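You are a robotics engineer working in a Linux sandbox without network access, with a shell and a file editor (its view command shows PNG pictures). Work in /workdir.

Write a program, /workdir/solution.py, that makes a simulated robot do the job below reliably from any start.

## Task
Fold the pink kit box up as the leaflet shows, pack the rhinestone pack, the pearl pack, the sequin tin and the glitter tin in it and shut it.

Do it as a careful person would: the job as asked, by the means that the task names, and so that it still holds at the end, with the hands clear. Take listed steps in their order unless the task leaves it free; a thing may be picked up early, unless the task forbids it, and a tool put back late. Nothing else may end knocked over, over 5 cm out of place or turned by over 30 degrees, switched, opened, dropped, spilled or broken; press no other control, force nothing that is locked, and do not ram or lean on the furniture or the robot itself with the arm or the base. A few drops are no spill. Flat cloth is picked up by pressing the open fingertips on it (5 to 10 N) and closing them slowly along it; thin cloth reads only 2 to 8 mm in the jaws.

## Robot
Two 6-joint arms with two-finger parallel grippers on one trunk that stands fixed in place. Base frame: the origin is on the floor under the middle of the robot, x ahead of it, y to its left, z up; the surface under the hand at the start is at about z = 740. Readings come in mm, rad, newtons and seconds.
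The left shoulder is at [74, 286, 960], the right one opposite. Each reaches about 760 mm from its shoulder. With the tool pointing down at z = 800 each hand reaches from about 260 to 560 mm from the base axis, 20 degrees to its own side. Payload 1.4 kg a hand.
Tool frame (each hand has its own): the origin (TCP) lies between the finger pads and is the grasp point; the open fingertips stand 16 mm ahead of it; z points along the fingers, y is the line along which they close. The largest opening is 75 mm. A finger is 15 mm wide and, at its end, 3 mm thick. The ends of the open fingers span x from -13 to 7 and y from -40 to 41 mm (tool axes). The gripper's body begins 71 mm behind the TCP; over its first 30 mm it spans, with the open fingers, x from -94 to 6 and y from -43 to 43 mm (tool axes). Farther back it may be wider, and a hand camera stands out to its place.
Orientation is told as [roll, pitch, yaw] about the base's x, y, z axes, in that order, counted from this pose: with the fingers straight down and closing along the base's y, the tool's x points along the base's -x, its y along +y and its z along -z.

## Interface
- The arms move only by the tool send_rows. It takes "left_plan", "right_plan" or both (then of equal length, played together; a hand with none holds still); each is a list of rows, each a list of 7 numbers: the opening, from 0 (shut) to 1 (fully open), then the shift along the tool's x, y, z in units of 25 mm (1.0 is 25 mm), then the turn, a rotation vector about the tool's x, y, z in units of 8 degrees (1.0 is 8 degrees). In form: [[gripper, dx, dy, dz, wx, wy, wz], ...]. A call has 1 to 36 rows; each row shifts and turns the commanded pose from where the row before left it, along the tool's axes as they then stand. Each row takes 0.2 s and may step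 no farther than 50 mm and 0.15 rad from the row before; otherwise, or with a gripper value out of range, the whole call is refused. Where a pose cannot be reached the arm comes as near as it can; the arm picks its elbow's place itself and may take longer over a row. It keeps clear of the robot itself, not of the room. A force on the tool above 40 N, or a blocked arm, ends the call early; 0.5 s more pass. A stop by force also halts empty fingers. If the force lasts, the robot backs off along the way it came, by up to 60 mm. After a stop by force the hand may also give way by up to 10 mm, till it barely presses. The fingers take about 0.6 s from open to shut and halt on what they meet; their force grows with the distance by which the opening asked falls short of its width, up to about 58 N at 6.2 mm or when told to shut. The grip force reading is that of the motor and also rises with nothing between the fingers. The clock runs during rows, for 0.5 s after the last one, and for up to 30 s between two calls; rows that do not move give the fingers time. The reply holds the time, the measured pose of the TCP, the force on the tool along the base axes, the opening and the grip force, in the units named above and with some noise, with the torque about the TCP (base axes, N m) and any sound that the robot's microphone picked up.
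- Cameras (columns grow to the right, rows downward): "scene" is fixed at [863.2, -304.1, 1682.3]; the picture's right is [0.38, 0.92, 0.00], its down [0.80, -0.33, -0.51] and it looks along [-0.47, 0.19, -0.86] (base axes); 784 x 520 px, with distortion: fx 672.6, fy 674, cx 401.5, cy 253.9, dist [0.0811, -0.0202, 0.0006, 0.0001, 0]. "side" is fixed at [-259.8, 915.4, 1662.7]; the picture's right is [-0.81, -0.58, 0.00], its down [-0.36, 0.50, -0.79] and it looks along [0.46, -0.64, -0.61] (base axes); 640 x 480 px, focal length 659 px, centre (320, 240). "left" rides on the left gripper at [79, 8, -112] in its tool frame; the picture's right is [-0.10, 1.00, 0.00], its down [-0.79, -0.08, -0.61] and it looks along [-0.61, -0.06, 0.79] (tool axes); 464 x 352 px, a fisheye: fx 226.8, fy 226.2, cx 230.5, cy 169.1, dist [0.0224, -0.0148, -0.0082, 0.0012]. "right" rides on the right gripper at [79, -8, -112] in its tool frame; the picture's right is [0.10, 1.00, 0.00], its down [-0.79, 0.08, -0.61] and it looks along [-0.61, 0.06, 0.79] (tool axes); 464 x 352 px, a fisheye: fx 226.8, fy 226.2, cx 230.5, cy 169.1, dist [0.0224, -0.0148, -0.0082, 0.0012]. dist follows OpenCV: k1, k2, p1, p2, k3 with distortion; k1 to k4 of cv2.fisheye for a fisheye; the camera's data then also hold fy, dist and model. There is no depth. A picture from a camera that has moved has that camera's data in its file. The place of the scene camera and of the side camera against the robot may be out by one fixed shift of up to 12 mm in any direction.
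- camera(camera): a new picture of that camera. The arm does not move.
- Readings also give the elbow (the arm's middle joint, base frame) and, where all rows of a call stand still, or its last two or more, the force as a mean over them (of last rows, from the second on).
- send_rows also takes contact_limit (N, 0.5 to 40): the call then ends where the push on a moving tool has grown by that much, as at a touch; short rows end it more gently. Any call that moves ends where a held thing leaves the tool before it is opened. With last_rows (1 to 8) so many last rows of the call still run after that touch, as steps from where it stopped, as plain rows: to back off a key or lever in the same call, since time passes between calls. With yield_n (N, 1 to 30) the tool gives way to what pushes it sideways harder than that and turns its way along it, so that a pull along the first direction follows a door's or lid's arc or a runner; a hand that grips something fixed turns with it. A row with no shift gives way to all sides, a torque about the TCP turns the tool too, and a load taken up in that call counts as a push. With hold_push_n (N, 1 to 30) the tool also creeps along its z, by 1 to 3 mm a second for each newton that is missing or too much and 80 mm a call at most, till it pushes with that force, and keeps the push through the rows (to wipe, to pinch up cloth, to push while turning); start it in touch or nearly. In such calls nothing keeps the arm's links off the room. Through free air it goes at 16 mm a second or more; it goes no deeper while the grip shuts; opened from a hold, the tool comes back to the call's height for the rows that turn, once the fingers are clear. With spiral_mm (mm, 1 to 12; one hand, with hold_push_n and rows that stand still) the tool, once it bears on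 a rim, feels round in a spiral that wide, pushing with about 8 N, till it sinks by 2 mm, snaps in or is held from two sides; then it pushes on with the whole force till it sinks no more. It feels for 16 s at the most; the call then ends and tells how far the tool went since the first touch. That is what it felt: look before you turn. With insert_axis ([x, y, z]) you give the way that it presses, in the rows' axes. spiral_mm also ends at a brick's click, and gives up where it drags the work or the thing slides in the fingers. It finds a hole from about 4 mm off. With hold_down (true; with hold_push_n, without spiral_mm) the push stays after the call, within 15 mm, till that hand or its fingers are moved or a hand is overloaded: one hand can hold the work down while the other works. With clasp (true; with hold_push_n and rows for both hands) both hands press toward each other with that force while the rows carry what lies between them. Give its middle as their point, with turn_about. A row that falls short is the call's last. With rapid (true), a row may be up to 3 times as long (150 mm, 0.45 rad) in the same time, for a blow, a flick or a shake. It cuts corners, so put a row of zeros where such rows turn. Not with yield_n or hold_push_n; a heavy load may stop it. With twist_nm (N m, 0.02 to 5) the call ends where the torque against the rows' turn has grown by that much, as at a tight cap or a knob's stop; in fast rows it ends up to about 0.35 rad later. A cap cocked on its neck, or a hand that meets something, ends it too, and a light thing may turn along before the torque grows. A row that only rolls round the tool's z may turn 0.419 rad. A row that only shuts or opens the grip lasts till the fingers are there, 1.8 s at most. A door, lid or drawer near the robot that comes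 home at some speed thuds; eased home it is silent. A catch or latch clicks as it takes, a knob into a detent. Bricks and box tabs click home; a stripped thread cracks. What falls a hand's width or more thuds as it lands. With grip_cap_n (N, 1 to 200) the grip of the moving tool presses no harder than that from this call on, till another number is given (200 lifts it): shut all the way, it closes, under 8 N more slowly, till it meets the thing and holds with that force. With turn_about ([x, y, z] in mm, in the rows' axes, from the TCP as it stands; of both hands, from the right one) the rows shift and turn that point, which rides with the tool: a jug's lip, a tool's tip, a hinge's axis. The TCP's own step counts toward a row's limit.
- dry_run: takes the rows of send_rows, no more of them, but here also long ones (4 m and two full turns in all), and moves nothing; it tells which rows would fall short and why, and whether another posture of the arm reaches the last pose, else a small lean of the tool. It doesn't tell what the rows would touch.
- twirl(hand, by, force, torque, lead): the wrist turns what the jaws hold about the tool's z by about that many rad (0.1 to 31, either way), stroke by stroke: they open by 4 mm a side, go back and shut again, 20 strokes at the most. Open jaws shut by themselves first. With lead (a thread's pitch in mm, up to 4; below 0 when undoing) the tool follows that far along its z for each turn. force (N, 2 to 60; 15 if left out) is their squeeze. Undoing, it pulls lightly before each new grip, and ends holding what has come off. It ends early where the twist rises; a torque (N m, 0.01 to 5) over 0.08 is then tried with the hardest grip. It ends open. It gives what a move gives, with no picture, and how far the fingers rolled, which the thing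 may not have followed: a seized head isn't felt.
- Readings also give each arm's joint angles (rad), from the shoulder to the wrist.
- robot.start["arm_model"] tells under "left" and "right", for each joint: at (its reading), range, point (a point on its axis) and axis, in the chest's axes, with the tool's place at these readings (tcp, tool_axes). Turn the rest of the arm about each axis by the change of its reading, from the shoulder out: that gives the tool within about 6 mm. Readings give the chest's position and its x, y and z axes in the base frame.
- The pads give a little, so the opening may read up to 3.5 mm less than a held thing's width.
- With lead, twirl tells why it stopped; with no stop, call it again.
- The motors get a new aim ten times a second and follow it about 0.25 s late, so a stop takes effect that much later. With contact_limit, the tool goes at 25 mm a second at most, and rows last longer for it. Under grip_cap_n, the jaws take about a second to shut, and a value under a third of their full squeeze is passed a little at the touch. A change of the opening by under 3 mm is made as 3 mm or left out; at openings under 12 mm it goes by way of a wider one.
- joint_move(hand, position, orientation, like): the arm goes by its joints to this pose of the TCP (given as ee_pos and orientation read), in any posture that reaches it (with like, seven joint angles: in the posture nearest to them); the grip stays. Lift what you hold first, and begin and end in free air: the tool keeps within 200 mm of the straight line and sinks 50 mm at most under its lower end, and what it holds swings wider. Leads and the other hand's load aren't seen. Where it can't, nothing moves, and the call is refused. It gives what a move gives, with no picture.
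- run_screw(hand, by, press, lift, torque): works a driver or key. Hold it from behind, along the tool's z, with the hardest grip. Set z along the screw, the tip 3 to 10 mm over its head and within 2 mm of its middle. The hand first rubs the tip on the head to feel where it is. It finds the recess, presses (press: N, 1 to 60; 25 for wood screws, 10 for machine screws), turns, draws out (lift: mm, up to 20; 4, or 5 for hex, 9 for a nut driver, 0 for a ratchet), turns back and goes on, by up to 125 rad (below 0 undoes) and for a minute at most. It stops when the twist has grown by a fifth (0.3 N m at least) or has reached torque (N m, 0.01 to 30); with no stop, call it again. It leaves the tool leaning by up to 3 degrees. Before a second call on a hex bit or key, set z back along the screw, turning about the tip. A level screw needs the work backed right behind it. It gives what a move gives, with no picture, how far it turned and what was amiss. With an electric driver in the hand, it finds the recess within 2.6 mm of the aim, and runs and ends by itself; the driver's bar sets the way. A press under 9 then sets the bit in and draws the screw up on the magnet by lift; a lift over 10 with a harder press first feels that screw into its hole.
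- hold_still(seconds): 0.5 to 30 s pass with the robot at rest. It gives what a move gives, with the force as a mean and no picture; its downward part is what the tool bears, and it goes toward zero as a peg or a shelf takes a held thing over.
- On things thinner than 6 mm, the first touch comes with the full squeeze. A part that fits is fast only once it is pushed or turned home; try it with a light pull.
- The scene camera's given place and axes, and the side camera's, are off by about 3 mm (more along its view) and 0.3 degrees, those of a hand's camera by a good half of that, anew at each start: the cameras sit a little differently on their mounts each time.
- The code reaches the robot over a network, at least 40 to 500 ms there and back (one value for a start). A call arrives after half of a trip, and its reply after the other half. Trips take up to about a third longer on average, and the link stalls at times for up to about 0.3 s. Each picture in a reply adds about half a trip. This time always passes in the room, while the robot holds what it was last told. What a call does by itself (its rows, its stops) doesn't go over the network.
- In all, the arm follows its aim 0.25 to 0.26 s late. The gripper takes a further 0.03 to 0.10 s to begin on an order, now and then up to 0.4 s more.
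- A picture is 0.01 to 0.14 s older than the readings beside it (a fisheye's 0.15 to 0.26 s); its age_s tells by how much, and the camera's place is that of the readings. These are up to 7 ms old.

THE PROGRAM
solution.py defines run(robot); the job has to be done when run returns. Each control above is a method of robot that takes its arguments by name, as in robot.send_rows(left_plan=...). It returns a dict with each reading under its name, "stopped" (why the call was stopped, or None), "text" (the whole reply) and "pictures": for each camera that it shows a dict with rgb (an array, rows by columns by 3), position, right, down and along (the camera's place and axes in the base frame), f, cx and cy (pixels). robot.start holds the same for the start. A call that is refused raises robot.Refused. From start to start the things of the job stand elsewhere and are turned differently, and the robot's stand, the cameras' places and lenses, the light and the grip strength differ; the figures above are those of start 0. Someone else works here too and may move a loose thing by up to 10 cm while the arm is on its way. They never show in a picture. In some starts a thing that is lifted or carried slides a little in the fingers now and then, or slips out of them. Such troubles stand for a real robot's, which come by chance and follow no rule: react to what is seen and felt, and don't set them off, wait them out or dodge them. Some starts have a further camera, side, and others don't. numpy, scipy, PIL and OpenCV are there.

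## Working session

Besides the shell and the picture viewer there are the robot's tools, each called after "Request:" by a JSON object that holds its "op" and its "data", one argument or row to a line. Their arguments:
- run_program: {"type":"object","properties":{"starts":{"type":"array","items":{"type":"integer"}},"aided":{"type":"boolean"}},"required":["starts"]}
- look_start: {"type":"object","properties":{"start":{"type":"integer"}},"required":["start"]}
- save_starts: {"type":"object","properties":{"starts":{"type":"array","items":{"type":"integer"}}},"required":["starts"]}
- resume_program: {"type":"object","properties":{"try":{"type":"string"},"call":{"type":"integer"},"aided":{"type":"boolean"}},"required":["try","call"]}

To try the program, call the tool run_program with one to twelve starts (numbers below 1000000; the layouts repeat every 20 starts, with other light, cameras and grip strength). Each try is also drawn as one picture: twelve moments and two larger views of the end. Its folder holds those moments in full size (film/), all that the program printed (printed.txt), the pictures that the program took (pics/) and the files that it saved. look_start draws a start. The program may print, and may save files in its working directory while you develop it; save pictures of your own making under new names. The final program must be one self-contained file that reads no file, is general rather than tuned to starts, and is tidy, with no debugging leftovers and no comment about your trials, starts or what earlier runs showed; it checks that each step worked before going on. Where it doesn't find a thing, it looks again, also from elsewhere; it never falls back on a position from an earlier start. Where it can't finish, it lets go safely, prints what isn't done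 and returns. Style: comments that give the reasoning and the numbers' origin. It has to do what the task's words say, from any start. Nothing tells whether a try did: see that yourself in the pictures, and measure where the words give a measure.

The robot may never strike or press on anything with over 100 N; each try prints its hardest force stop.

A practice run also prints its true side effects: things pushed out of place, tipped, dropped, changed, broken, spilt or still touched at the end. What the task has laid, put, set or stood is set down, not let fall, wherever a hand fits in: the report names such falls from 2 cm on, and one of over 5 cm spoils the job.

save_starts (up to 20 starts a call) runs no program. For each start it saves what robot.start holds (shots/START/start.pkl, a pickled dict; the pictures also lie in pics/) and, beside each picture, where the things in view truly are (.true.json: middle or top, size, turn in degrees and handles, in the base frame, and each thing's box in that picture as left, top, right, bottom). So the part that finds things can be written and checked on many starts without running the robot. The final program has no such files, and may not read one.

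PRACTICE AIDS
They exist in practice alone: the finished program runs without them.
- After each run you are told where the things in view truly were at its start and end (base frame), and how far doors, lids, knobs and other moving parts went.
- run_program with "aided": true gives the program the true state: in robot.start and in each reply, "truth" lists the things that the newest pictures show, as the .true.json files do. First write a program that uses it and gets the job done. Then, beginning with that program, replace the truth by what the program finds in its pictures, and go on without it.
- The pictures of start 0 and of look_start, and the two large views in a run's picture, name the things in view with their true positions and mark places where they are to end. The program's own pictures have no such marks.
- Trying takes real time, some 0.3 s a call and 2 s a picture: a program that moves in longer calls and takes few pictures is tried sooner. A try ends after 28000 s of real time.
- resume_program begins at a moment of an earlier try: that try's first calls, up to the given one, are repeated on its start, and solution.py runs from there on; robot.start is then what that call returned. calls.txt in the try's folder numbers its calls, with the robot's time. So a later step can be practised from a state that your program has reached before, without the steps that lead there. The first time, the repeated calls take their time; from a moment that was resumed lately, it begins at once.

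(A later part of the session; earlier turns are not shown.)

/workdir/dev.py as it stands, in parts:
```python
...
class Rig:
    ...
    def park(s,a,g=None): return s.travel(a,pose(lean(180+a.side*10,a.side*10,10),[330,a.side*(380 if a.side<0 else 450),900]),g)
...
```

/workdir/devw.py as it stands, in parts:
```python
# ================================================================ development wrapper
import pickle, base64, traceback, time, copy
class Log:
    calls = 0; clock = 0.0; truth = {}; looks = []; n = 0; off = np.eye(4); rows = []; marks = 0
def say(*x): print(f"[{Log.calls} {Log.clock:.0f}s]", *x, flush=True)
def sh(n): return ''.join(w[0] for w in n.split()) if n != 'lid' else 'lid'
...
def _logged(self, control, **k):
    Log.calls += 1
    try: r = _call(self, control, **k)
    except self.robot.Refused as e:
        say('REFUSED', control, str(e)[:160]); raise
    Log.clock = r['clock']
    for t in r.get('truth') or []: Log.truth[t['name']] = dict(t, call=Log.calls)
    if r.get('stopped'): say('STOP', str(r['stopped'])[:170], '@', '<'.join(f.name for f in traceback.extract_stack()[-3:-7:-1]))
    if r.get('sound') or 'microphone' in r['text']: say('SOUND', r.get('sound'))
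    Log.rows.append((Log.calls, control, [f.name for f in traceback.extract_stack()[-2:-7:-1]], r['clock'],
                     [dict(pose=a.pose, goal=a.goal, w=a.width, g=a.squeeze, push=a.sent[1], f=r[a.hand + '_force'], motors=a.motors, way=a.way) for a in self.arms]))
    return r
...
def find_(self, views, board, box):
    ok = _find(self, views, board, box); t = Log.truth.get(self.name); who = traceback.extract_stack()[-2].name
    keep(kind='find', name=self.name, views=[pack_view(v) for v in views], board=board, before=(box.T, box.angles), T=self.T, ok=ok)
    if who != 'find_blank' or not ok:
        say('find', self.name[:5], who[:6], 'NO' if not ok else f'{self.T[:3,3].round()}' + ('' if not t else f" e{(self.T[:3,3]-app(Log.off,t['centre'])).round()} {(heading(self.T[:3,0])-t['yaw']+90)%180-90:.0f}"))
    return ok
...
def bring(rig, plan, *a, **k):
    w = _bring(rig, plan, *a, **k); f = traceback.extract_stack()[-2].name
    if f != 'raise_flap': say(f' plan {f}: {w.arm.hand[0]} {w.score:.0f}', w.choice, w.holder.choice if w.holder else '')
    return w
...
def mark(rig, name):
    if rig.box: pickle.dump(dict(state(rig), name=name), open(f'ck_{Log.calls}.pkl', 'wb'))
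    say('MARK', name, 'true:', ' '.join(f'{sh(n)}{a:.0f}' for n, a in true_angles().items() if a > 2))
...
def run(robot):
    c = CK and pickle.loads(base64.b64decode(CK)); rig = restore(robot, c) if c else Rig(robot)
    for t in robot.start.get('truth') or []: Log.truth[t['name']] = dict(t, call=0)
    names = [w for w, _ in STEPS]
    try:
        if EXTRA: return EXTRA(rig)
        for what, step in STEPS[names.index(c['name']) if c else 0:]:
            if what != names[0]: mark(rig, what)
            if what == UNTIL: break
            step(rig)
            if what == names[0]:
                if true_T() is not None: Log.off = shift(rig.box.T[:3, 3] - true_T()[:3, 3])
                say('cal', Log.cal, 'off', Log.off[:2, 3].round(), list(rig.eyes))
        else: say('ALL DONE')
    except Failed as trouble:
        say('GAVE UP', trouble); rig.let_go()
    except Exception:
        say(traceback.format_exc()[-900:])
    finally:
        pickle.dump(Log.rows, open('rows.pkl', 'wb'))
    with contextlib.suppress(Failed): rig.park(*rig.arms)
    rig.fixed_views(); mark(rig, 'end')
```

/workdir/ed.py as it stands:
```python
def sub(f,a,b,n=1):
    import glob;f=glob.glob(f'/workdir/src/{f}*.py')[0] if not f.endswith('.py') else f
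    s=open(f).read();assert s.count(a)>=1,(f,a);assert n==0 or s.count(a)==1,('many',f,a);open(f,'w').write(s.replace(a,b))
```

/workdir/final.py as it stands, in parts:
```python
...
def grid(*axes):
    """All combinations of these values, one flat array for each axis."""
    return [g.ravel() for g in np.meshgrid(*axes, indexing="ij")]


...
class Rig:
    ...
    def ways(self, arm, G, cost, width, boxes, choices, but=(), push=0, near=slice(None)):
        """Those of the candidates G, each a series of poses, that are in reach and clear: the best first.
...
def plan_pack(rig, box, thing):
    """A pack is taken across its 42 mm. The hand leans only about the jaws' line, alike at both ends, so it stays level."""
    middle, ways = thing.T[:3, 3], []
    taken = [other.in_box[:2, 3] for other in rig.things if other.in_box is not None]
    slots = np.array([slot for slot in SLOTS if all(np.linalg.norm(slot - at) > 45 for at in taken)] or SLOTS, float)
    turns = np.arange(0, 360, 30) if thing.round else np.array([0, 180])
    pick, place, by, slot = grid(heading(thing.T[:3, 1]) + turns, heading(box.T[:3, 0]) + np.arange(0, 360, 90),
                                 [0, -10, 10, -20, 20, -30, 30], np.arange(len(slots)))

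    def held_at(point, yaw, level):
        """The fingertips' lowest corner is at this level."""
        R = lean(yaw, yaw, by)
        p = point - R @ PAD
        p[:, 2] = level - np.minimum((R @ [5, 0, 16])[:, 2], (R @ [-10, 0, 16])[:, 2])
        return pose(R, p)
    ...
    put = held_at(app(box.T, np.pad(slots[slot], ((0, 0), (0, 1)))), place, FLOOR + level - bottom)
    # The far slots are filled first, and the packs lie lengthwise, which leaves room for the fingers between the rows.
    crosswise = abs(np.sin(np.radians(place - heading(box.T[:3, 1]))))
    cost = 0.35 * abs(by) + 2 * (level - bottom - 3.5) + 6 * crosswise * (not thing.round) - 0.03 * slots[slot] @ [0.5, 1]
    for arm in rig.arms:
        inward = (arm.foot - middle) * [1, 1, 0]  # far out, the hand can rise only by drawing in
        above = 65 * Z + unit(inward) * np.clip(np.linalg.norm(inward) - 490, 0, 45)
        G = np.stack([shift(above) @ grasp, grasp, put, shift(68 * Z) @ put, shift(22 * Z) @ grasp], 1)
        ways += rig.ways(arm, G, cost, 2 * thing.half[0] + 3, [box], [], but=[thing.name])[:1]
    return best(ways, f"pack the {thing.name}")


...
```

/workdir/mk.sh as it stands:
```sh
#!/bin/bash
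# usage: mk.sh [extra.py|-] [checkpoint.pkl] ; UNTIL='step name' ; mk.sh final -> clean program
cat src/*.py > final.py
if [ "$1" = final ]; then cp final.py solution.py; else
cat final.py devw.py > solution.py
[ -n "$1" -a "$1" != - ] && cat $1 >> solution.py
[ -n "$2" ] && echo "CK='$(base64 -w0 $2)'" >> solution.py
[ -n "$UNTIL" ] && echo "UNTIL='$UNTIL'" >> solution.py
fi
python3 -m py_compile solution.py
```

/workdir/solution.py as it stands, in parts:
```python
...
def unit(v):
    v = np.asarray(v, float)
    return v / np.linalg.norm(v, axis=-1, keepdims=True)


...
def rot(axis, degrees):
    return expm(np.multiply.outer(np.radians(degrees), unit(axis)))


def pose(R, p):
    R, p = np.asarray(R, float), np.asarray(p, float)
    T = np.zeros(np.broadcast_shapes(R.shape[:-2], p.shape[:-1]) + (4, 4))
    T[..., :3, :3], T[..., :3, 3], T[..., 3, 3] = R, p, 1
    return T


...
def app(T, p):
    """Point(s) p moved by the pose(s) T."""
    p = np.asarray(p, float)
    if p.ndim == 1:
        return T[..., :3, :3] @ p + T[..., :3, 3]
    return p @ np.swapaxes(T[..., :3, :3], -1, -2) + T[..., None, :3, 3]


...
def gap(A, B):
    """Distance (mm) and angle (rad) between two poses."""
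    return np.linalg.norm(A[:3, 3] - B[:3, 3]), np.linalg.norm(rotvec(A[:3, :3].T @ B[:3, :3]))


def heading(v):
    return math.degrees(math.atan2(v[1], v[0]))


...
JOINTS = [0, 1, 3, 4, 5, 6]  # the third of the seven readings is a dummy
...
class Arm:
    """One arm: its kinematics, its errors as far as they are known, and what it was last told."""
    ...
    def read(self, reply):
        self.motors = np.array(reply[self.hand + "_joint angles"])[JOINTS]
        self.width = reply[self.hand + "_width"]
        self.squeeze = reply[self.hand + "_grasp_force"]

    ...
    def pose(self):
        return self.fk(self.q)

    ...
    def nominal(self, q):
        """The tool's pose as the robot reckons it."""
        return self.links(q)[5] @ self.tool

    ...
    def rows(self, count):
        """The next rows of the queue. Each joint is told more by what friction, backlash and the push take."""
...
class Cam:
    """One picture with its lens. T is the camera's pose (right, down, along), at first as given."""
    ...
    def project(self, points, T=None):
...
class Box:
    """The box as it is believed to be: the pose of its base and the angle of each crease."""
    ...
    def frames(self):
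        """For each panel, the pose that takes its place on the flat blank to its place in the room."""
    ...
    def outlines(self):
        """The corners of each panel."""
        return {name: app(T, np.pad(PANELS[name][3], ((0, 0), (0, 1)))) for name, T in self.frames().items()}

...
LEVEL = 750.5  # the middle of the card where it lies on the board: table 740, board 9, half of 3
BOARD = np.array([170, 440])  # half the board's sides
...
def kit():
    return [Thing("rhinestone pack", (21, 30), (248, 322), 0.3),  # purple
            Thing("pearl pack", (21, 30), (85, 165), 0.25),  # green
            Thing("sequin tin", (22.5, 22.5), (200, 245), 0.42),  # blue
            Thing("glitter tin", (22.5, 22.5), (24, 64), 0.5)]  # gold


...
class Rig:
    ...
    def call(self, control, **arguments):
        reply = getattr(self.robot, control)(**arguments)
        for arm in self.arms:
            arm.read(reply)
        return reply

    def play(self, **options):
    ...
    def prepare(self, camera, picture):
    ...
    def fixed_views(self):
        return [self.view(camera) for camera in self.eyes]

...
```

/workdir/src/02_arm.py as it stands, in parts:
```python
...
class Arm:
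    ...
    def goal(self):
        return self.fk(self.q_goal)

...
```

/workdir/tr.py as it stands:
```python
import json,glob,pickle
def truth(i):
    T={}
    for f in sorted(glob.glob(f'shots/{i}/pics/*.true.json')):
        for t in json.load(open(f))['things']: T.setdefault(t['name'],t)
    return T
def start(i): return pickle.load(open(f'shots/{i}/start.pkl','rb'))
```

Request:
{"op": "run_program", "data": {
  "starts": [0,1,3,10],
  "aided": true
}}

```text
start 0: the program crashed; ended at 9 s after 4 calls; force stops 0; side effects: none; picture: runs/046_start0/film.png
truly, at the start (base frame, mm): pink kit box middle [410.0, 119.0, 750.0], turned 3.0 degrees; rhinestone pack middle [325.0, -286.0, 758.0], turned 16.0 degrees; pink kit box inside top [410.0, 121.0, 752.0], turned 3.0 degrees; pearl pack middle [462.0, -312.0, 758.0], turned 48.0 degrees; sequin tin middle [332.0, -145.0, 758.0], turned 22.0 degrees; glitter tin middle [333.0, -395.0, 755.0], turned -139.0 degrees; pink kit box left front ear middle [308.0, 1.0, 750.0], turned to -0.0 degrees (shut 90.0, open 0.0); pink kit box left side middle [302.0, 113.0, 750.0], turned to -0.0 degrees (shut 90.0, open 0.0); teal project board middle [375.0, 58.0, 744.0], turned -89.0 degrees; pink kit box front wall middle [416.0, 6.0, 750.0], turned to -0.0 degrees (shut 90.0, open 0.0); pink kit box wall top middle [418.0, -24.0, 750.0], turned to 0.0 degrees (shut 90.0, open 0.0); pink kit box inner wall middle [419.0, -53.0, 750.0], turned to 0.0 degrees (shut 90.0, open 0.0); pink kit box left back ear middle [297.0, 226.0, 750.0], turned to 0.0 degrees (shut 90.0, open 0.0); pink kit box back wall middle [404.0, 232.0, 750.0], turned to -0.0 degrees (shut 90.0, open 0.0); pink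 kit box right front ear middle [524.0, 12.0, 750.0], turned to -0.0 degrees (shut 90.0, open 0.0); pink kit box right side middle [518.0, 125.0, 750.0], turned to 0.0 degrees (shut 90.0, open 0.0)
truly, at the end (base frame, mm): pink kit box middle [410.0, 119.0, 750.0], turned 3.0 degrees; rhinestone pack middle [325.0, -286.0, 758.0], turned 16.0 degrees; pink kit box inside top [410.0, 121.0, 752.0], turned 3.0 degrees; pearl pack middle [462.0, -312.0, 758.0], turned 48.0 degrees; sequin tin middle [332.0, -145.0, 758.0], turned 22.0 degrees; glitter tin middle [333.0, -395.0, 755.0], turned -139.0 degrees; pink kit box left lid wing middle [301.0, 338.0, 750.0], turned to 0.0 degrees (shut 90.0, open 0.0); pink kit box lid flap middle [393.0, 443.0, 750.0], turned to 0.0 degrees (shut 90.0, open 0.0); pink kit box lid middle [399.0, 340.0, 750.0], turned to 0.0 degrees (shut 90.0, open 0.0); pink kit box left back ear middle [297.0, 226.0, 750.0], turned to 0.0 degrees (shut 90.0, open 0.0); pink kit box right lid wing middle [496.0, 348.0, 750.0], turned to 0.0 degrees (shut 90.0, open 0.0); pink kit box back wall middle [404.0, 232.0, 750.0], turned to -0.0 degrees (shut 90.0, open 0.0); pink t-shirt middle [437.0, 640.0, 762.0], its own corners (two of the hem, then the upper outer ends) [[386.0, 617.0, 743.0], [441.0, 646.0, 742.0], [469.0, 578.0, 741.0], [393.0, 755.0, 741.0]], the middle of its top edge [482.0, 675.0, 742.0], 22% lying open; pink kit box right back ear middle [512.0, 237.0, 750.0], turned to 0.0 degrees (shut 90.0, open 0.0); pink kit box left side middle [302.0, 113.0, 750.0], turned to -0.0 degrees (shut 90.0, open 0.0); pink kit box inner wall middle [419.0, -53.0, 750.0], turned to 0.0 degrees (shut 90.0, open 0.0)
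truly, parts that move: pink kit box left front ear turns from 90 (shut) to 0 (open) degrees: -0 at the start, -0 to -0 on the way, -0 at the end; pink kit box left side turns from 90 (shut) to 0 (open) degrees: -0 at the start, -0 to -0 on the way, -0 at the end; pink kit box front wall turns from 90 (shut) to 0 (open) degrees: -0 at the start, -0 to -0 on the way, -0 at the end; pink kit box wall top turns from 90 (shut) to 0 (open) degrees: 0 at the start, 0 to 0 on the way, 0 at the end; pink kit box inner wall turns from 90 (shut) to 0 (open) degrees: 0 at the start, 0 to 0 on the way, 0 at the end; pink kit box left back ear turns from 90 (shut) to 0 (open) degrees: 0 at the start, 0 to 0 on the way, 0 at the end; pink kit box back wall turns from 90 (shut) to 0 (open) degrees: -0 at the start, -0 to -0 on the way, -0 at the end; pink kit box right front ear turns from 90 (shut) to 0 (open) degrees: -0 at the start, -0 to -0 on the way, -0 at the end
[3 9s] d_blank
    views = rig.fixed_views()
  File "solution.py", line 1062, in fixed_views
    return [self.view(camera) for camera in self.eyes]
            ~~~~~~~~~^^^^^^^^
  File "solution.py", line 2042, in view_
    v = _view(self, c); v.name = c; v.call = Log.calls; Log.views.append(v); return v
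  File "solution.py", line 1059, in view
    return self.prepare(camera, self.call("camera", camera=camera)["pictures"][camera])
                                ~~~~~~~~~^^^^^^^^^^^^^^^^^^^^^^^^^
  File "solution.py", line 2022, in _logged
    try: r = _call(self, control, **k)
             ~~~~~^^^^^^^^^^^^^^^^^^^^
  File "solution.py", line 883, in call
    arm.read(reply)
    ~~~~~~~~^^^^^^^
  File "solution.py", line 233, in read
    self.motors = np.array(reply[self.hand + "_joint angles"])[JOINTS]
                           ~~~~~^^^^^^^^^^^^^^^^^^^^^^^^^^^^^
KeyError: 'left_joint angles'

Traceback (most recent call last):
  File "solution.py", line 2119, in run
    rig.fixed_views(); mark(rig, 'end')
    ~~~~~~~~~~~~~~~^^
  File "solution.py", line 1062, in fixed_views
    return [self.view(camera) for camera in self.eyes]
            ~~~~~~~~~^^^^^^^^
  File "solution.py", line 2042, in view_
    v = _view(self, c); v.name = c; v.call = Log.calls; Log.views.append(v); return v
  File "solution.py", line 1059, in view
    return self.prepare(camera, self.call("camera", camera=camera)["pictures"][camera])
                                ~~~~~~~~~^^^^^^^^^^^^^^^^^^^^^^^^^
  File "solution.py", line 2022, in _logged
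    try: r = _call(self, control, **k)
             ~~~~~^^^^^^^^^^^^^^^^^^^^
  File "solution.py", line 883, in call
    arm.read(reply)
    ~~~~~~~~^^^^^^^
  File "solution.py", line 233, in read
    self.motors = np.array(reply[self.hand + "_joint angles"])[JOINTS]
                           ~~~~~^^^^^^^^^^^^^^^^^^^^^^^^^^^^^
KeyError: 'left_joint angles'

start 1: the program crashed; ended at 10 s after 4 calls; force stops 0; side effects: none; picture: runs/046_start1/film.png
truly, at the start (base frame, mm): pink kit box middle [434.0, 218.0, 750.0], turned -1.0 degrees; rhinestone pack middle [310.0, -183.0, 758.0], turned 163.0 degrees; pink kit box inside top [434.0, 220.0, 752.0], turned -1.0 degrees; pearl pack middle [413.0, -173.0, 758.0], turned 26.0 degrees; sequin tin middle [552.0, -68.0, 758.0], turned 44.0 degrees; glitter tin middle [405.0, -14.0, 758.0], turned -172.0 degrees; pink kit box left side middle [326.0, 220.0, 750.0], turned to -0.0 degrees (shut 90.0, open 0.0); pink kit box left front ear middle [324.0, 108.0, 750.0], turned to -0.0 degrees (shut 90.0, open 0.0); teal project board middle [434.0, 220.0, 744.0], turned -91.0 degrees; pink kit box front wall middle [432.0, 105.0, 750.0], turned to -0.0 degrees (shut 90.0, open 0.0); pink kit box wall top middle [432.0, 75.0, 750.0], turned to -0.0 degrees (shut 90.0, open 0.0); pink kit box left back ear middle [328.0, 333.0, 750.0], turned to 0.0 degrees (shut 90.0, open 0.0); pink kit box inner wall middle [431.0, 46.0, 750.0], turned to -0.0 degrees (shut 90.0, open 0.0); pink kit box back wall middle [436.0, 331.0, 750.0], turned to -0.0 degrees (shut 90.0, open 0.0); pink kit box right side middle [542.0, 216.0, 750.0], turned to -0.0 degrees (shut 90.0, open 0.0); pink kit box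 right front ear middle [540.0, 104.0, 750.0], turned to -0.0 degrees (shut 90.0, open 0.0)
truly, at the end (base frame, mm): pink kit box middle [434.0, 218.0, 750.0], turned -1.0 degrees; rhinestone pack middle [310.0, -183.0, 758.0], turned 163.0 degrees; pink kit box inside top [434.0, 220.0, 752.0], turned -1.0 degrees; pearl pack middle [413.0, -173.0, 758.0], turned 26.0 degrees; sequin tin middle [552.0, -68.0, 758.0], turned 44.0 degrees; glitter tin middle [405.0, -14.0, 758.0], turned -172.0 degrees; pink kit box left lid wing middle [341.0, 445.0, 750.0], turned to 0.0 degrees (shut 90.0, open 0.0); pink kit box left back ear middle [328.0, 333.0, 750.0], turned to 0.0 degrees (shut 90.0, open 0.0); pink kit box lid middle [438.0, 439.0, 750.0], turned to 0.0 degrees (shut 90.0, open 0.0); pink kit box back wall middle [436.0, 331.0, 750.0], turned to -0.0 degrees (shut 90.0, open 0.0); pink kit box lid flap middle [440.0, 543.0, 750.0], turned to 0.0 degrees (shut 90.0, open 0.0); pink kit box left side middle [326.0, 220.0, 750.0], turned to -0.0 degrees (shut 90.0, open 0.0); pink kit box right lid wing middle [536.0, 441.0, 750.0], turned to 0.0 degrees (shut 90.0, open 0.0); teal project board middle [434.0, 220.0, 744.0], turned -91.0 degrees; pink kit box right back ear middle [544.0, 329.0, 750.0], turned to 0.0 degrees (shut 90.0, open 0.0); pink kit box left front ear middle [324.0, 108.0, 750.0], turned to -0.0 degrees (shut 90.0, open 0.0)
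truly, parts that move: pink kit box left side turns from 90 (shut) to 0 (open) degrees: -0 at the start, -0 to -0 on the way, -0 at the end; pink kit box left front ear turns from 90 (shut) to 0 (open) degrees: -0 at the start, -0 to -0 on the way, -0 at the end; pink kit box front wall turns from 90 (shut) to 0 (open) degrees: -0 at the start, -0 to -0 on the way, -0 at the end; pink kit box wall top turns from 90 (shut) to 0 (open) degrees: -0 at the start, -0 to -0 on the way, -0 at the end; pink kit box left back ear turns from 90 (shut) to 0 (open) degrees: 0 at the start, 0 to 0 on the way, 0 at the end; pink kit box inner wall turns from 90 (shut) to 0 (open) degrees: -0 at the start, -0 to -0 on the way, -0 at the end; pink kit box back wall turns from 90 (shut) to 0 (open) degrees: -0 at the start, -0 to -0 on the way, -0 at the end; pink kit box right side turns from 90 (shut) to 0 (open) degrees: -0 at the start, -0 to -0 on the way, -0 at the end
[3 9s] d_blank
    views = rig.fixed_views()
  File "solution.py", line 1062, in fixed_views
    return [self.view(camera) for camera in self.eyes]
            ~~~~~~~~~^^^^^^^^
  File "solution.py", line 2042, in view_
    v = _view(self, c); v.name = c; v.call = Log.calls; Log.views.append(v); return v
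  File "solution.py", line 1059, in view
    return self.prepare(camera, self.call("camera", camera=camera)["pictures"][camera])
                                ~~~~~~~~~^^^^^^^^^^^^^^^^^^^^^^^^^
  File "solution.py", line 2022, in _logged
    try: r = _call(self, control, **k)
             ~~~~~^^^^^^^^^^^^^^^^^^^^
  File "solution.py", line 883, in call
    arm.read(reply)
    ~~~~~~~~^^^^^^^
  File "solution.py", line 233, in read
    self.motors = np.array(reply[self.hand + "_joint angles"])[JOINTS]
                           ~~~~~^^^^^^^^^^^^^^^^^^^^^^^^^^^^^
KeyError: 'left_joint angles'

Traceback (most recent call last):
  File "solution.py", line 2119, in run
    rig.fixed_views(); mark(rig, 'end')
    ~~~~~~~~~~~~~~~^^
  File "solution.py", line 1062, in fixed_views
    return [self.view(camera) for camera in self.eyes]
            ~~~~~~~~~^^^^^^^^
  File "solution.py", line 2042, in view_
    v = _view(self, c); v.name = c; v.call = Log.calls; Log.views.append(v); return v
  File "solution.py", line 1059, in view
    return self.prepare(camera, self.call("camera", camera=camera)["pictures"][camera])
                                ~~~~~~~~~^^^^^^^^^^^^^^^^^^^^^^^^^
  File "solution.py", line 2022, in _logged
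    try: r = _call(self, control, **k)
             ~~~~~^^^^^^^^^^^^^^^^^^^^
  File "solution.py", line 883, in call
    arm.read(reply)
    ~~~~~~~~^^^^^^^
  File "solution.py", line 233, in read
    self.motors = np.array(reply[self.hand + "_joint angles"])[JOINTS]
                           ~~~~~^^^^^^^^^^^^^^^^^^^^^^^^^^^^^
KeyError: 'left_joint angles'

start 3: the program crashed; ended at 11 s after 4 calls; force stops 0; side effects: none; picture: runs/046_start3/film.png
truly, at the start (base frame, mm): pink kit box middle [329.0, 206.0, 750.0], turned 1.0 degrees; rhinestone pack middle [293.0, -128.0, 758.0], turned 169.0 degrees; pink kit box inside top [329.0, 208.0, 752.0], turned 1.0 degrees; pearl pack middle [479.0, -104.0, 758.0], turned -178.0 degrees; sequin tin middle [368.0, -44.0, 758.0], turned -78.0 degrees; glitter tin middle [402.0, -238.0, 756.0], turned 10.0 degrees; pink kit box front wall middle [330.0, 93.0, 750.0], turned to -0.0 degrees (shut 90.0, open 0.0); pink kit box wall top middle [330.0, 63.0, 750.0], turned to 0.0 degrees (shut 90.0, open 0.0); pink kit box inner wall middle [331.0, 34.0, 750.0], turned to 0.0 degrees (shut 90.0, open 0.0); pink kit box left front ear middle [222.0, 93.0, 750.0], turned to -0.0 degrees (shut 90.0, open 0.0); teal project board middle [329.0, 208.0, 744.0], turned -89.0 degrees; pink kit box left side middle [221.0, 205.0, 750.0], turned to -0.0 degrees (shut 90.0, open 0.0); pink kit box right front ear middle [438.0, 95.0, 750.0], turned to -0.0 degrees (shut 90.0, open 0.0); pink kit box right side middle [437.0, 208.0, 750.0], turned to -0.0 degrees (shut 90.0, open 0.0); pink kit box back wall middle [327.0, 320.0, 750.0], turned to -0.0 degrees (shut 90.0, open 0.0); pink kit box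 left back ear middle [219.0, 318.0, 750.0], turned to 0.0 degrees (shut 90.0, open 0.0)
truly, at the end (base frame, mm): pink kit box middle [329.0, 206.0, 750.0], turned 1.0 degrees; rhinestone pack middle [293.0, -128.0, 758.0], turned 169.0 degrees; pink kit box inside top [329.0, 208.0, 752.0], turned 1.0 degrees; pearl pack middle [479.0, -104.0, 758.0], turned -178.0 degrees; sequin tin middle [368.0, -44.0, 758.0], turned -78.0 degrees; glitter tin middle [402.0, -238.0, 756.0], turned 10.0 degrees; pink kit box lid middle [326.0, 428.0, 750.0], turned to 0.0 degrees (shut 90.0, open 0.0); pink kit box left lid wing middle [228.0, 430.0, 750.0], turned to 0.0 degrees (shut 90.0, open 0.0); pink kit box lid flap middle [325.0, 531.0, 750.0], turned to 0.0 degrees (shut 90.0, open 0.0); pink kit box back wall middle [327.0, 320.0, 750.0], turned to -0.0 degrees (shut 90.0, open 0.0); pink kit box right lid wing middle [424.0, 432.0, 750.0], turned to 0.0 degrees (shut 90.0, open 0.0); pink kit box left back ear middle [219.0, 318.0, 750.0], turned to 0.0 degrees (shut 90.0, open 0.0); pink kit box right back ear middle [435.0, 320.0, 750.0], turned to 0.0 degrees (shut 90.0, open 0.0); teal project board middle [329.0, 208.0, 744.0], turned -89.0 degrees; pink kit box left side middle [221.0, 205.0, 750.0], turned to -0.0 degrees (shut 90.0, open 0.0); pink kit box right side middle [437.0, 208.0, 750.0], turned to -0.0 degrees (shut 90.0, open 0.0)
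truly, parts that move: pink kit box front wall turns from 90 (shut) to 0 (open) degrees: -0 at the start, -0 to -0 on the way, -0 at the end; pink kit box wall top turns from 90 (shut) to 0 (open) degrees: 0 at the start, 0 to 0 on the way, 0 at the end; pink kit box inner wall turns from 90 (shut) to 0 (open) degrees: 0 at the start, 0 to 0 on the way, 0 at the end; pink kit box left front ear turns from 90 (shut) to 0 (open) degrees: -0 at the start, -0 to -0 on the way, -0 at the end; pink kit box left side turns from 90 (shut) to 0 (open) degrees: -0 at the start, -0 to -0 on the way, -0 at the end; pink kit box right front ear turns from 90 (shut) to 0 (open) degrees: -0 at the start, -0 to -0 on the way, -0 at the end; pink kit box right side turns from 90 (shut) to 0 (open) degrees: -0 at the start, -0 to -0 on the way, -0 at the end; pink kit box back wall turns from 90 (shut) to 0 (open) degrees: -0 at the start, -0 to -0 on the way, -0 at the end
[3 9s] d_blank
    views = rig.fixed_views()
  File "solution.py", line 1062, in fixed_views
    return [self.view(camera) for camera in self.eyes]
            ~~~~~~~~~^^^^^^^^
  File "solution.py", line 2042, in view_
    v = _view(self, c); v.name = c; v.call = Log.calls; Log.views.append(v); return v
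  File "solution.py", line 1059, in view
    return self.prepare(camera, self.call("camera", camera=camera)["pictures"][camera])
                                ~~~~~~~~~^^^^^^^^^^^^^^^^^^^^^^^^^
  File "solution.py", line 2022, in _logged
    try: r = _call(self, control, **k)
             ~~~~~^^^^^^^^^^^^^^^^^^^^
  File "solution.py", line 883, in call
    arm.read(reply)
    ~~~~~~~~^^^^^^^
  File "solution.py", line 233, in read
    self.motors = np.array(reply[self.hand + "_joint angles"])[JOINTS]
                           ~~~~~^^^^^^^^^^^^^^^^^^^^^^^^^^^^^
KeyError: 'left_joint angles'

Traceback (most recent call last):
  File "solution.py", line 2119, in run
    rig.fixed_views(); mark(rig, 'end')
    ~~~~~~~~~~~~~~~^^
  File "solution.py", line 1062, in fixed_views
    return [self.view(camera) for camera in self.eyes]
            ~~~~~~~~~^^^^^^^^
  File "solution.py", line 2042, in view_
    v = _view(self, c); v.name = c; v.call = Log.calls; Log.views.append(v); return v
  File "solution.py", line 1059, in view
    return self.prepare(camera, self.call("camera", camera=camera)["pictures"][camera])
                                ~~~~~~~~~^^^^^^^^^^^^^^^^^^^^^^^^^
  File "solution.py", line 2022, in _logged
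    try: r = _call(self, control, **k)
             ~~~~~^^^^^^^^^^^^^^^^^^^^
  File "solution.py", line 883, in call
    arm.read(reply)
    ~~~~~~~~^^^^^^^
  File "solution.py", line 233, in read
    self.motors = np.array(reply[self.hand + "_joint angles"])[JOINTS]
                           ~~~~~^^^^^^^^^^^^^^^^^^^^^^^^^^^^^
KeyError: 'left_joint angles'

start 10: the program crashed; ended at 10 s after 4 calls; force stops 0; side effects: none; picture: runs/046_start10/film.png
truly, at the start (base frame, mm): pink kit box middle [385.0, 65.0, 750.0], turned -1.0 degrees; rhinestone pack middle [365.0, -179.0, 758.0], turned 112.0 degrees; pink kit box inside top [385.0, 67.0, 752.0], turned -1.0 degrees; pearl pack middle [265.0, -118.0, 758.0], turned -83.0 degrees; sequin tin middle [279.0, -210.0, 758.0], turned -78.0 degrees; glitter tin middle [260.0, -299.0, 758.0], turned 15.0 degrees; pink kit box left side middle [277.0, 67.0, 750.0], turned to -0.0 degrees (shut 90.0, open 0.0); pink kit box left front ear middle [275.0, -46.0, 750.0], turned to -0.0 degrees (shut 90.0, open 0.0); pink kit box front wall middle [383.0, -48.0, 750.0], turned to -0.0 degrees (shut 90.0, open 0.0); teal project board middle [385.0, 67.0, 744.0], turned -91.0 degrees; pink kit box wall top middle [383.0, -78.0, 750.0], turned to -0.0 degrees (shut 90.0, open 0.0); pink kit box left back ear middle [278.0, 179.0, 750.0], turned to 0.0 degrees (shut 90.0, open 0.0); pink kit box inner wall middle [382.0, -107.0, 750.0], turned to -0.0 degrees (shut 90.0, open 0.0); pink kit box back wall middle [386.0, 179.0, 750.0], turned to -0.0 degrees (shut 90.0, open 0.0); pink kit box right side middle [493.0, 64.0, 750.0], turned to -0.0 degrees (shut 90.0, open 0.0); pink kit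 box right front ear middle [491.0, -49.0, 750.0], turned to -0.0 degrees (shut 90.0, open 0.0)
truly, at the end (base frame, mm): pink kit box middle [385.0, 65.0, 750.0], turned -1.0 degrees; rhinestone pack middle [365.0, -179.0, 758.0], turned 112.0 degrees; pink kit box inside top [385.0, 67.0, 752.0], turned -1.0 degrees; pearl pack middle [265.0, -118.0, 758.0], turned -83.0 degrees; sequin tin middle [279.0, -210.0, 758.0], turned -78.0 degrees; glitter tin middle [260.0, -299.0, 758.0], turned 15.0 degrees; pink kit box lid flap middle [390.0, 390.0, 750.0], turned to 0.0 degrees (shut 90.0, open 0.0); pink kit box left lid wing middle [290.0, 291.0, 750.0], turned to 0.0 degrees (shut 90.0, open 0.0); pink kit box lid middle [388.0, 287.0, 750.0], turned to 0.0 degrees (shut 90.0, open 0.0); pink kit box right lid wing middle [486.0, 289.0, 750.0], turned to 0.0 degrees (shut 90.0, open 0.0); pink t-shirt middle [437.0, 640.0, 762.0], its own corners (two of the hem, then the upper outer ends) [[386.0, 617.0, 743.0], [441.0, 646.0, 742.0], [469.0, 578.0, 741.0], [393.0, 755.0, 741.0]], the middle of its top edge [482.0, 675.0, 742.0], 22% lying open; pink kit box left back ear middle [278.0, 179.0, 750.0], turned to 0.0 degrees (shut 90.0, open 0.0); pink kit box inner wall middle [382.0, -107.0, 750.0], turned to -0.0 degrees (shut 90.0, open 0.0); pink kit box back wall middle [386.0, 179.0, 750.0], turned to -0.0 degrees (shut 90.0, open 0.0); pink kit box wall top middle [383.0, -78.0, 750.0], turned to -0.0 degrees (shut 90.0, open 0.0); pink kit box left front ear middle [275.0, -46.0, 750.0], turned to -0.0 degrees (shut 90.0, open 0.0)
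truly, parts that move: pink kit box left side turns from 90 (shut) to 0 (open) degrees: -0 at the start, -0 to -0 on the way, -0 at the end; pink kit box left front ear turns from 90 (shut) to 0 (open) degrees: -0 at the start, -0 to -0 on the way, -0 at the end; pink kit box front wall turns from 90 (shut) to 0 (open) degrees: -0 at the start, -0 to -0 on the way, -0 at the end; pink kit box wall top turns from 90 (shut) to 0 (open) degrees: -0 at the start, -0 to -0 on the way, -0 at the end; pink kit box left back ear turns from 90 (shut) to 0 (open) degrees: 0 at the start, 0 to 0 on the way, 0 at the end; pink kit box inner wall turns from 90 (shut) to 0 (open) degrees: -0 at the start, -0 to -0 on the way, -0 at the end; pink kit box back wall turns from 90 (shut) to 0 (open) degrees: -0 at the start, -0 to -0 on the way, -0 at the end; pink kit box right side turns from 90 (shut) to 0 (open) degrees: -0 at the start, -0 to -0 on the way, -0 at the end
[3 9s] d_blank
    views = rig.fixed_views()
  File "solution.py", line 1062, in fixed_views
    return [self.view(camera) for camera in self.eyes]
            ~~~~~~~~~^^^^^^^^
  File "solution.py", line 2042, in view_
    v = _view(self, c); v.name = c; v.call = Log.calls; Log.views.append(v); return v
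  File "solution.py", line 1059, in view
    return self.prepare(camera, self.call("camera", camera=camera)["pictures"][camera])
                                ~~~~~~~~~^^^^^^^^^^^^^^^^^^^^^^^^^
  File "solution.py", line 2022, in _logged
    try: r = _call(self, control, **k)
             ~~~~~^^^^^^^^^^^^^^^^^^^^
  File "solution.py", line 883, in call
    arm.read(reply)
    ~~~~~~~~^^^^^^^
  File "solution.py", line 233, in read
    self.motors = np.array(reply[self.hand + "_joint angles"])[JOINTS]
                           ~~~~~^^^^^^^^^^^^^^^^^^^^^^^^^^^^^
KeyError: 'left_joint angles'

Traceback (most recent call last):
  File "solution.py", line 2119, in run
    rig.fixed_views(); mark(rig, 'end')
    ~~~~~~~~~~~~~~~^^
  File "solution.py", line 1062, in fixed_views
    return [self.view(camera) for camera in self.eyes]
            ~~~~~~~~~^^^^^^^^
  File "solution.py", line 2042, in view_
    v = _view(self, c); v.name = c; v.call = Log.calls; Log.views.append(v); return v
  File "solution.py", line 1059, in view
    return self.prepare(camera, self.call("camera", camera=camera)["pictures"][camera])
                                ~~~~~~~~~^^^^^^^^^^^^^^^^^^^^^^^^^
  File "solution.py", line 2022, in _logged
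    try: r = _call(self, control, **k)
             ~~~~~^^^^^^^^^^^^^^^^^^^^
  File "solution.py", line 883, in call
    arm.read(reply)
    ~~~~~~~~^^^^^^^
  File "solution.py", line 233, in read
    self.motors = np.array(reply[self.hand + "_joint angles"])[JOINTS]
                           ~~~~~^^^^^^^^^^^^^^^^^^^^^^^^^^^^^
KeyError: 'left_joint angles'
```

```bash
cd /workdir && python3 - <<'E'
from ed import sub
sub('07','''        return self.prepare(camera, self.call("camera", camera=camera)["pictures"][camera])''','''        return self.prepare(camera, self.call("camera", camera=camera)["pictures"][camera])''')
sub('07','''        for arm in self.arms:
            arm.read(reply)
        return reply
''','''        for arm in self.arms if control != "camera" else []:
            arm.read(reply)
        return reply
''')
sub('devw.py',"    Log.clock = r['clock']\n","    Log.clock = r.get('clock', Log.clock)\n")
sub('devw.py',"    Log.rows.append((","    if control != 'camera': Log.rows.append((")
sub('devw.py',"'microphone' in r['text']","'microphone' in r.get('text', '')")
sub('devw.py',"traceback.format_exc()[-900:]","'CRASH ' + ' '.join(f'{f.name}:{f.lineno}' for f in traceback.extract_tb(sys.exc_info()[2])) + ' ' + traceback.format_exc().split(chr(10))[-2]")
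sub('devw.py',"import pickle,","import sys, pickle,")
sub('devw.py',"""    with contextlib.suppress(Failed): rig.park(*rig.arms)
    rig.fixed_views(); mark(rig, 'end')""","""    with contextlib.suppress(Exception): rig.park(*rig.arms)
    with contextlib.suppress(Exception): rig.fixed_views(); mark(rig, 'end')""")
E
grep -n "camera(" dev.py dev4.py | head -5; python3 - <<'E'
import json,glob
print(sorted(glob.glob('/workdir/runs/046_start0/pics/*'))[:12])
E
cat > mock3.py <<'E'
"""Smoke test of solution.py (dev build) with drawn pictures: the world is what the program believes. usage: mock3.py start"""
import sys,os
os.environ['OMP_NUM_THREADS']=os.environ['OPENBLAS_NUM_THREADS']='1'
from tr import *
N=int(sys.argv[1]);S=start(N);TR=truth(N)
exec(compile(open('solution.py').read(),'solution.py','exec'));os.makedirs('/tmp/m3',exist_ok=True);os.chdir('/tmp/m3')
_init=Rig.__init__
def init(s,r): _init(s,r);r.rig=s
Rig.__init__=init
b=TR['pink kit box'];bd=TR['teal project board'];BD=pose(rot(Z,(bd['yaw']+180)%180-90),bd['centre'][:2]+[749])
class Robot:
    class Refused(Exception): pass
    def __init__(s):
        s.start=S;s.last={k:v for k,v in S.items() if k!='pictures'};s.T=pose(rot(Z,b['yaw']),b['centre'][:2]+[750.5]);s.th={t.name:pose(rot(Z,TR[t.name]['yaw']),TR[t.name]['centre']) for t in kit()};s.fresh=True
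        s.true={h:Arm(S,h) for h in('left','right')}
    def send_rows(s,**k):
        for a in s.rig.arms:
            if (p:=k.get(a.hand+'_plan')):
                s.last[a.hand+'_joint angles']=list(np.insert(a.sent[0]-a.backlash*a.way,2,0));s.last[a.hand+'_width']=75*p[-1][0] or 40*any(f.name=='pick' for f in traceback.extract_stack());s.last[a.hand+'_grasp_force']=10;n=len(p)
        s.last['clock']+=.8+.2*n;return dict(s.last)
    def hold_still(s,seconds): s.last['clock']+=seconds;return dict(s.last)
    def camera(s,camera):
        p=dict(S['pictures'][camera]);rig=s.rig;names=[f.name for f in traceback.extract_stack()]
        if camera in s.true:
            a=s.true[camera];T=a.nominal(np.array(s.last[camera+'_joint angles'])[JOINTS])@a.mount;p.update(position=T[:3,3],right=T[:3,0],down=T[:3,1],along=T[:3,2])
        c=Cam(p);im=np.full(c.rgb.shape,150,np.uint8)
        if 'drag' in names: s.T=rig.box.T
        for t in rig.things:
            if t.T is not None and gap(t.T,s.th[t.name])[0]>30: s.th[t.name]=pose(rot(Z,heading(t.T[:3,0])),t.T[:3,3])
        def poly(P,col):
            P=np.vstack([np.linspace(a,b,12) for a,b in zip(P,np.roll(P,-1,0))]);cv2.fillPoly(im,[np.int32(c.project(P)*16)],[float(x) for x in col],cv2.LINE_AA,4)
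        poly(app(BD,np.array([[-1,-1,0],[1,-1,0],[1,1,0],[-1,1,0]])*np.r_[BOARD,0]),(40,120,120))
        box=Box(s.T,rig.box.angles);F=box.frames();L=[]
        for n,P in box.outlines().items():
            up=np.sign((c.T[:3,3]-P[0])@F[n][:3,2]);L.append((P[:,2].max()>LEVEL+5,-np.linalg.norm(P.mean(0)-c.T[:3,3]),P+1.5*up*F[n][:3,2],np.array([240,165,175])*(.7+.3*up*F[n][:3,2]@unit([.3,.5,1]))))
        for t,col in zip(kit(),((130,50,180),(50,150,60),(30,70,190),(210,160,20))):
            P=app(s.th[t.name],t.corners);k=cv2.convexHull(c.project(P).astype('f4'),returnPoints=False)[:,0];L.append((True,-np.linalg.norm(P.mean(0)-c.T[:3,3]),P[k],col))
        for _,_,P,col in sorted(L,key=lambda x:x[:2]): poly(P,col)
        p['rgb']=im;return dict(text='',pictures={camera:p})
run(Robot())
E
./mk.sh; time python3 mock3.py 0 > /tmp/m0.txt 2>&1; grep -c . /tmp/m0.txt; grep -v "pinch\|inspect" /tmp/m0.txt | cut -c1-170 | head -70
```

```text
dev.py:80:        r=s.robot.camera(camera=c);s.calls+=1;s.truth={t['name'].replace('pink kit box','').strip():t for t in r.get('truth',[])}
['/workdir/runs/046_start0/pics/000_left.json', '/workdir/runs/046_start0/pics/000_left.png', '/workdir/runs/046_start0/pics/000_right.json', '/workdir/runs/046_start0/pics/000_right.png', '/workdir/runs/046_start0/pics/000_scene.json', '/workdir/runs/046_start0/pics/000_scene.png', '/workdir/runs/046_start0/pics/000_side.json', '/workdir/runs/046_start0/pics/000_side.png', '/workdir/runs/046_start0/pics/004_scene.json', '/workdir/runs/046_start0/pics/004_scene.png', '/workdir/runs/046_start0/pics/005_scene.json', '/workdir/runs/046_start0/pics/005_scene.png']
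124
[120 129s] cal  3 2 3 3 2 1 3 1 0 1 1 3 x 4 3 2 2 2 3 2 1 2 0 off [0. 0.] ['scene', 'side']
[120 129s] MARK the sides true: 
[197 260s] L29 bring (409,120,3)
[197 260s] find rhine bring [ 325. -282.  758.]
[197 260s] find pearl bring [ 461. -308.  758.]
[197 260s] find sequi bring [ 332. -142.  758.]
[197 260s] find glitt bring [ 333. -390.  754.]
[197 260s] drag to (374,105,0)
[205 273s] L30 drag (374,107,0)
[295 423s] MARK the ears true: 
[295 423s]  plan fold_ear: l 5 [] []
[309 468s] L37 fold_ea (374,107,0) ls=82/-1 lbe=92/-1
[309 468s]  plan fold_ear: l 3 [] []
[323 511s] L38 fold_ea (374,107,0) rs=86/-1 rbe=92/-1
[323 511s]  plan fold_ear: r 3 [] []
[336 555s] L39 fold_ea (374,107,0) ls=84/-1 lfe=93/-1
[336 555s]  plan fold_ear: r 3 [] []
[350 599s] L40 fold_ea (374,106,0) rs=85/-1 rfe=92/-1
[350 599s] MARK the front wall true: 
[350 599s]  plan raise_front: r 0 [np.int64(-1), np.int64(0)] ['left side']
[368 649s] L41 look_at (374,107,0) fw=53/-1 wt=9/-1 iw=1/-1 ls=82/-1 rs=86/-1
[368 649s] MARK the inner wall true: 
[368 649s]  plan lock_front: r 2 [np.int64(-1), np.int64(0)] ['left side']
[401 719s] L42 look_at (373,106,-0) fw=90/-1 wt=82/-1 iw=106/-1 ls=91/-1 rs=89/-1
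[401 719s] MARK the lid flap true: 
[477 846s] MARK the left lid wing true: 
[554 979s] MARK the right lid wing true: 
[557 983s] L53 bring (374,106,0)
[557 983s] find rhine bring [ 325. -282.  758.]
[557 983s] find pearl bring [ 461. -307.  758.]
[557 983s] find sequi bring [ 332. -142.  758.]
[557 983s] find glitt bring [ 333. -390.  755.]
[646 1140s] MARK packing the rhinestone pack true: 
[649 1145s] L60 find_th (374,106,0)
[649 1145s] find rhine find_t [ 325. -282.  758.]
[649 1145s]  plan pack: r 4 [] 
[652 1150s] find rhine pick [ 326. -284.  758.]
[661 1170s] L61 pack (374,106,0)
[661 1170s] find rhine pack [342.  77. 761.]
[661 1170s] MARK packing the pearl pack true: 
[664 1175s] L62 find_th (374,106,0)
[664 1175s] find pearl find_t [ 461. -307.  758.]
[664 1175s]  plan pack: r 6 [] 
[667 1178s] find pearl pick [ 462. -309.  758.]
[676 1197s] L63 pack (374,106,0)
[676 1197s] find pearl pack [404.  76. 761.]
[676 1197s] MARK packing the sequin tin true: 
[679 1202s] L64 find_th (374,106,0)
[679 1202s] find sequi find_t [ 332. -142.  758.]
[679 1202s]  plan pack: l 4 [] 
[682 1210s] find sequi pick [ 331. -142.  758.]
[685 1216s] find sequi pick [ 330. -142.  758.]
[688 1222s] find sequi pick [ 331. -143.  758.]
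[691 1228s] find sequi pick [ 332. -142.  758.]
[700 1244s] L65 pack (374,106,0)
[700 1244s] find sequi pack [403. 144. 761.]
[700 1244s] MARK packing the glitter tin true: 
[703 1249s] L66 find_th (374,106,0)
[703 1249s] find glitt find_t [ 333. -390.  754.]
[703 1249s]  plan pack: r 14 [] 
[706 1254s] find glitt pick [ 334. -393.  757.]
[716 1275s] L67 pack (374,106,0)
[716 1275s] find glitt pack [342. 144. 761.]
[716 1275s] MARK shutting the lid true: 
[719 1280s] L68 shut (374,106,0) bw=0/-1 lid=0/-1 lf=66/-1
[721 1280s] L69 bring (374,106,0)
[721 1280s] drag to (404,75,0)
[729 1294s] L70 drag (403,77,-0)
[729 1294s]  plan shut: l 7 [np.int64(1), np.int64(-20)] []
[740 1318s] L71 bring_l (403,77,0)
real	1m52.136s
user	1m49.907s
sys	0m2.276s
```

```bash
cd /workdir && tail -5 /tmp/m0.txt | cut -c1-200; python3 - <<'E'
from ed import sub
sub('12','''        ways += rig.ways(arm, G, cost, 2 * thing.half[0] + 3, [box], [], but=[thing.name])[:1]
''','''        # A hand that is already above it had better stay as it is turned.
        there = (np.linalg.norm(G[:, 0, :3, 3] - arm.goal[:3, 3], axis=1) < 25) & (G[:, 0, :3, 0] @ arm.goal[:3, 0] > 0.98)
        ways += rig.ways(arm, G, cost - 8 * there, 2 * thing.half[0] + 3, [box], [], but=[thing.name])[:1]
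''')
sub('12','''    turns = np.arange(0, 360, 30) if thing.round else np.array([0, 180])
    pick, place, by, slot = grid(heading(thing.T[:3, 1]) + turns, heading''','''    turns = np.arange(0, 360, 30) if thing.round else heading(thing.T[:3, 1]) + np.array([0, 180])
    pick, place, by, slot = grid(turns, heading''')
sub('devw.py',"w.choice, w.holder.choice if w.holder else '')","*w.choice, *(w.holder.choice if w.holder else ''))")
sub('devw.py','''    say('find', self.name[:5]''','''    say('find', self.name[:5]''') if 0 else 0
sub('devw.py',"if who != 'find_blank' or not ok:","if who not in ('find_blank', 'bring') or not ok:")
# full log to a file, only the gist to the reply
sub('devw.py','''def say(*x): print(f"[{Log.calls} {Log.clock:.0f}s]", *x, flush=True)''','''_print = print
def say(*x):
    with open('log.txt', 'a') as f: _print(f"[{Log.calls} {Log.clock:.0f}s]", *x, file=f)
    if x[0].startswith(('GAVE', 'CRASH', 'ALL')): _print(f"[{Log.calls} {Log.clock:.0f}s]", *x)
print = say''')
E
./mk.sh
```

```text
[749 1340s] L72 tuck (404,77,0) lid=54/-1 lf=66/-1
[762 1376s] L73 shut (404,77,1) bw=89/-1 lid=88/-1 lf=71/-1
[767 1380s] L74 shut (404,78,0) bw=90/-1 lid=87/-1 lf=70/-1
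[767 1380s] ALL DONE
[770 1384s] MARK end true: 
```

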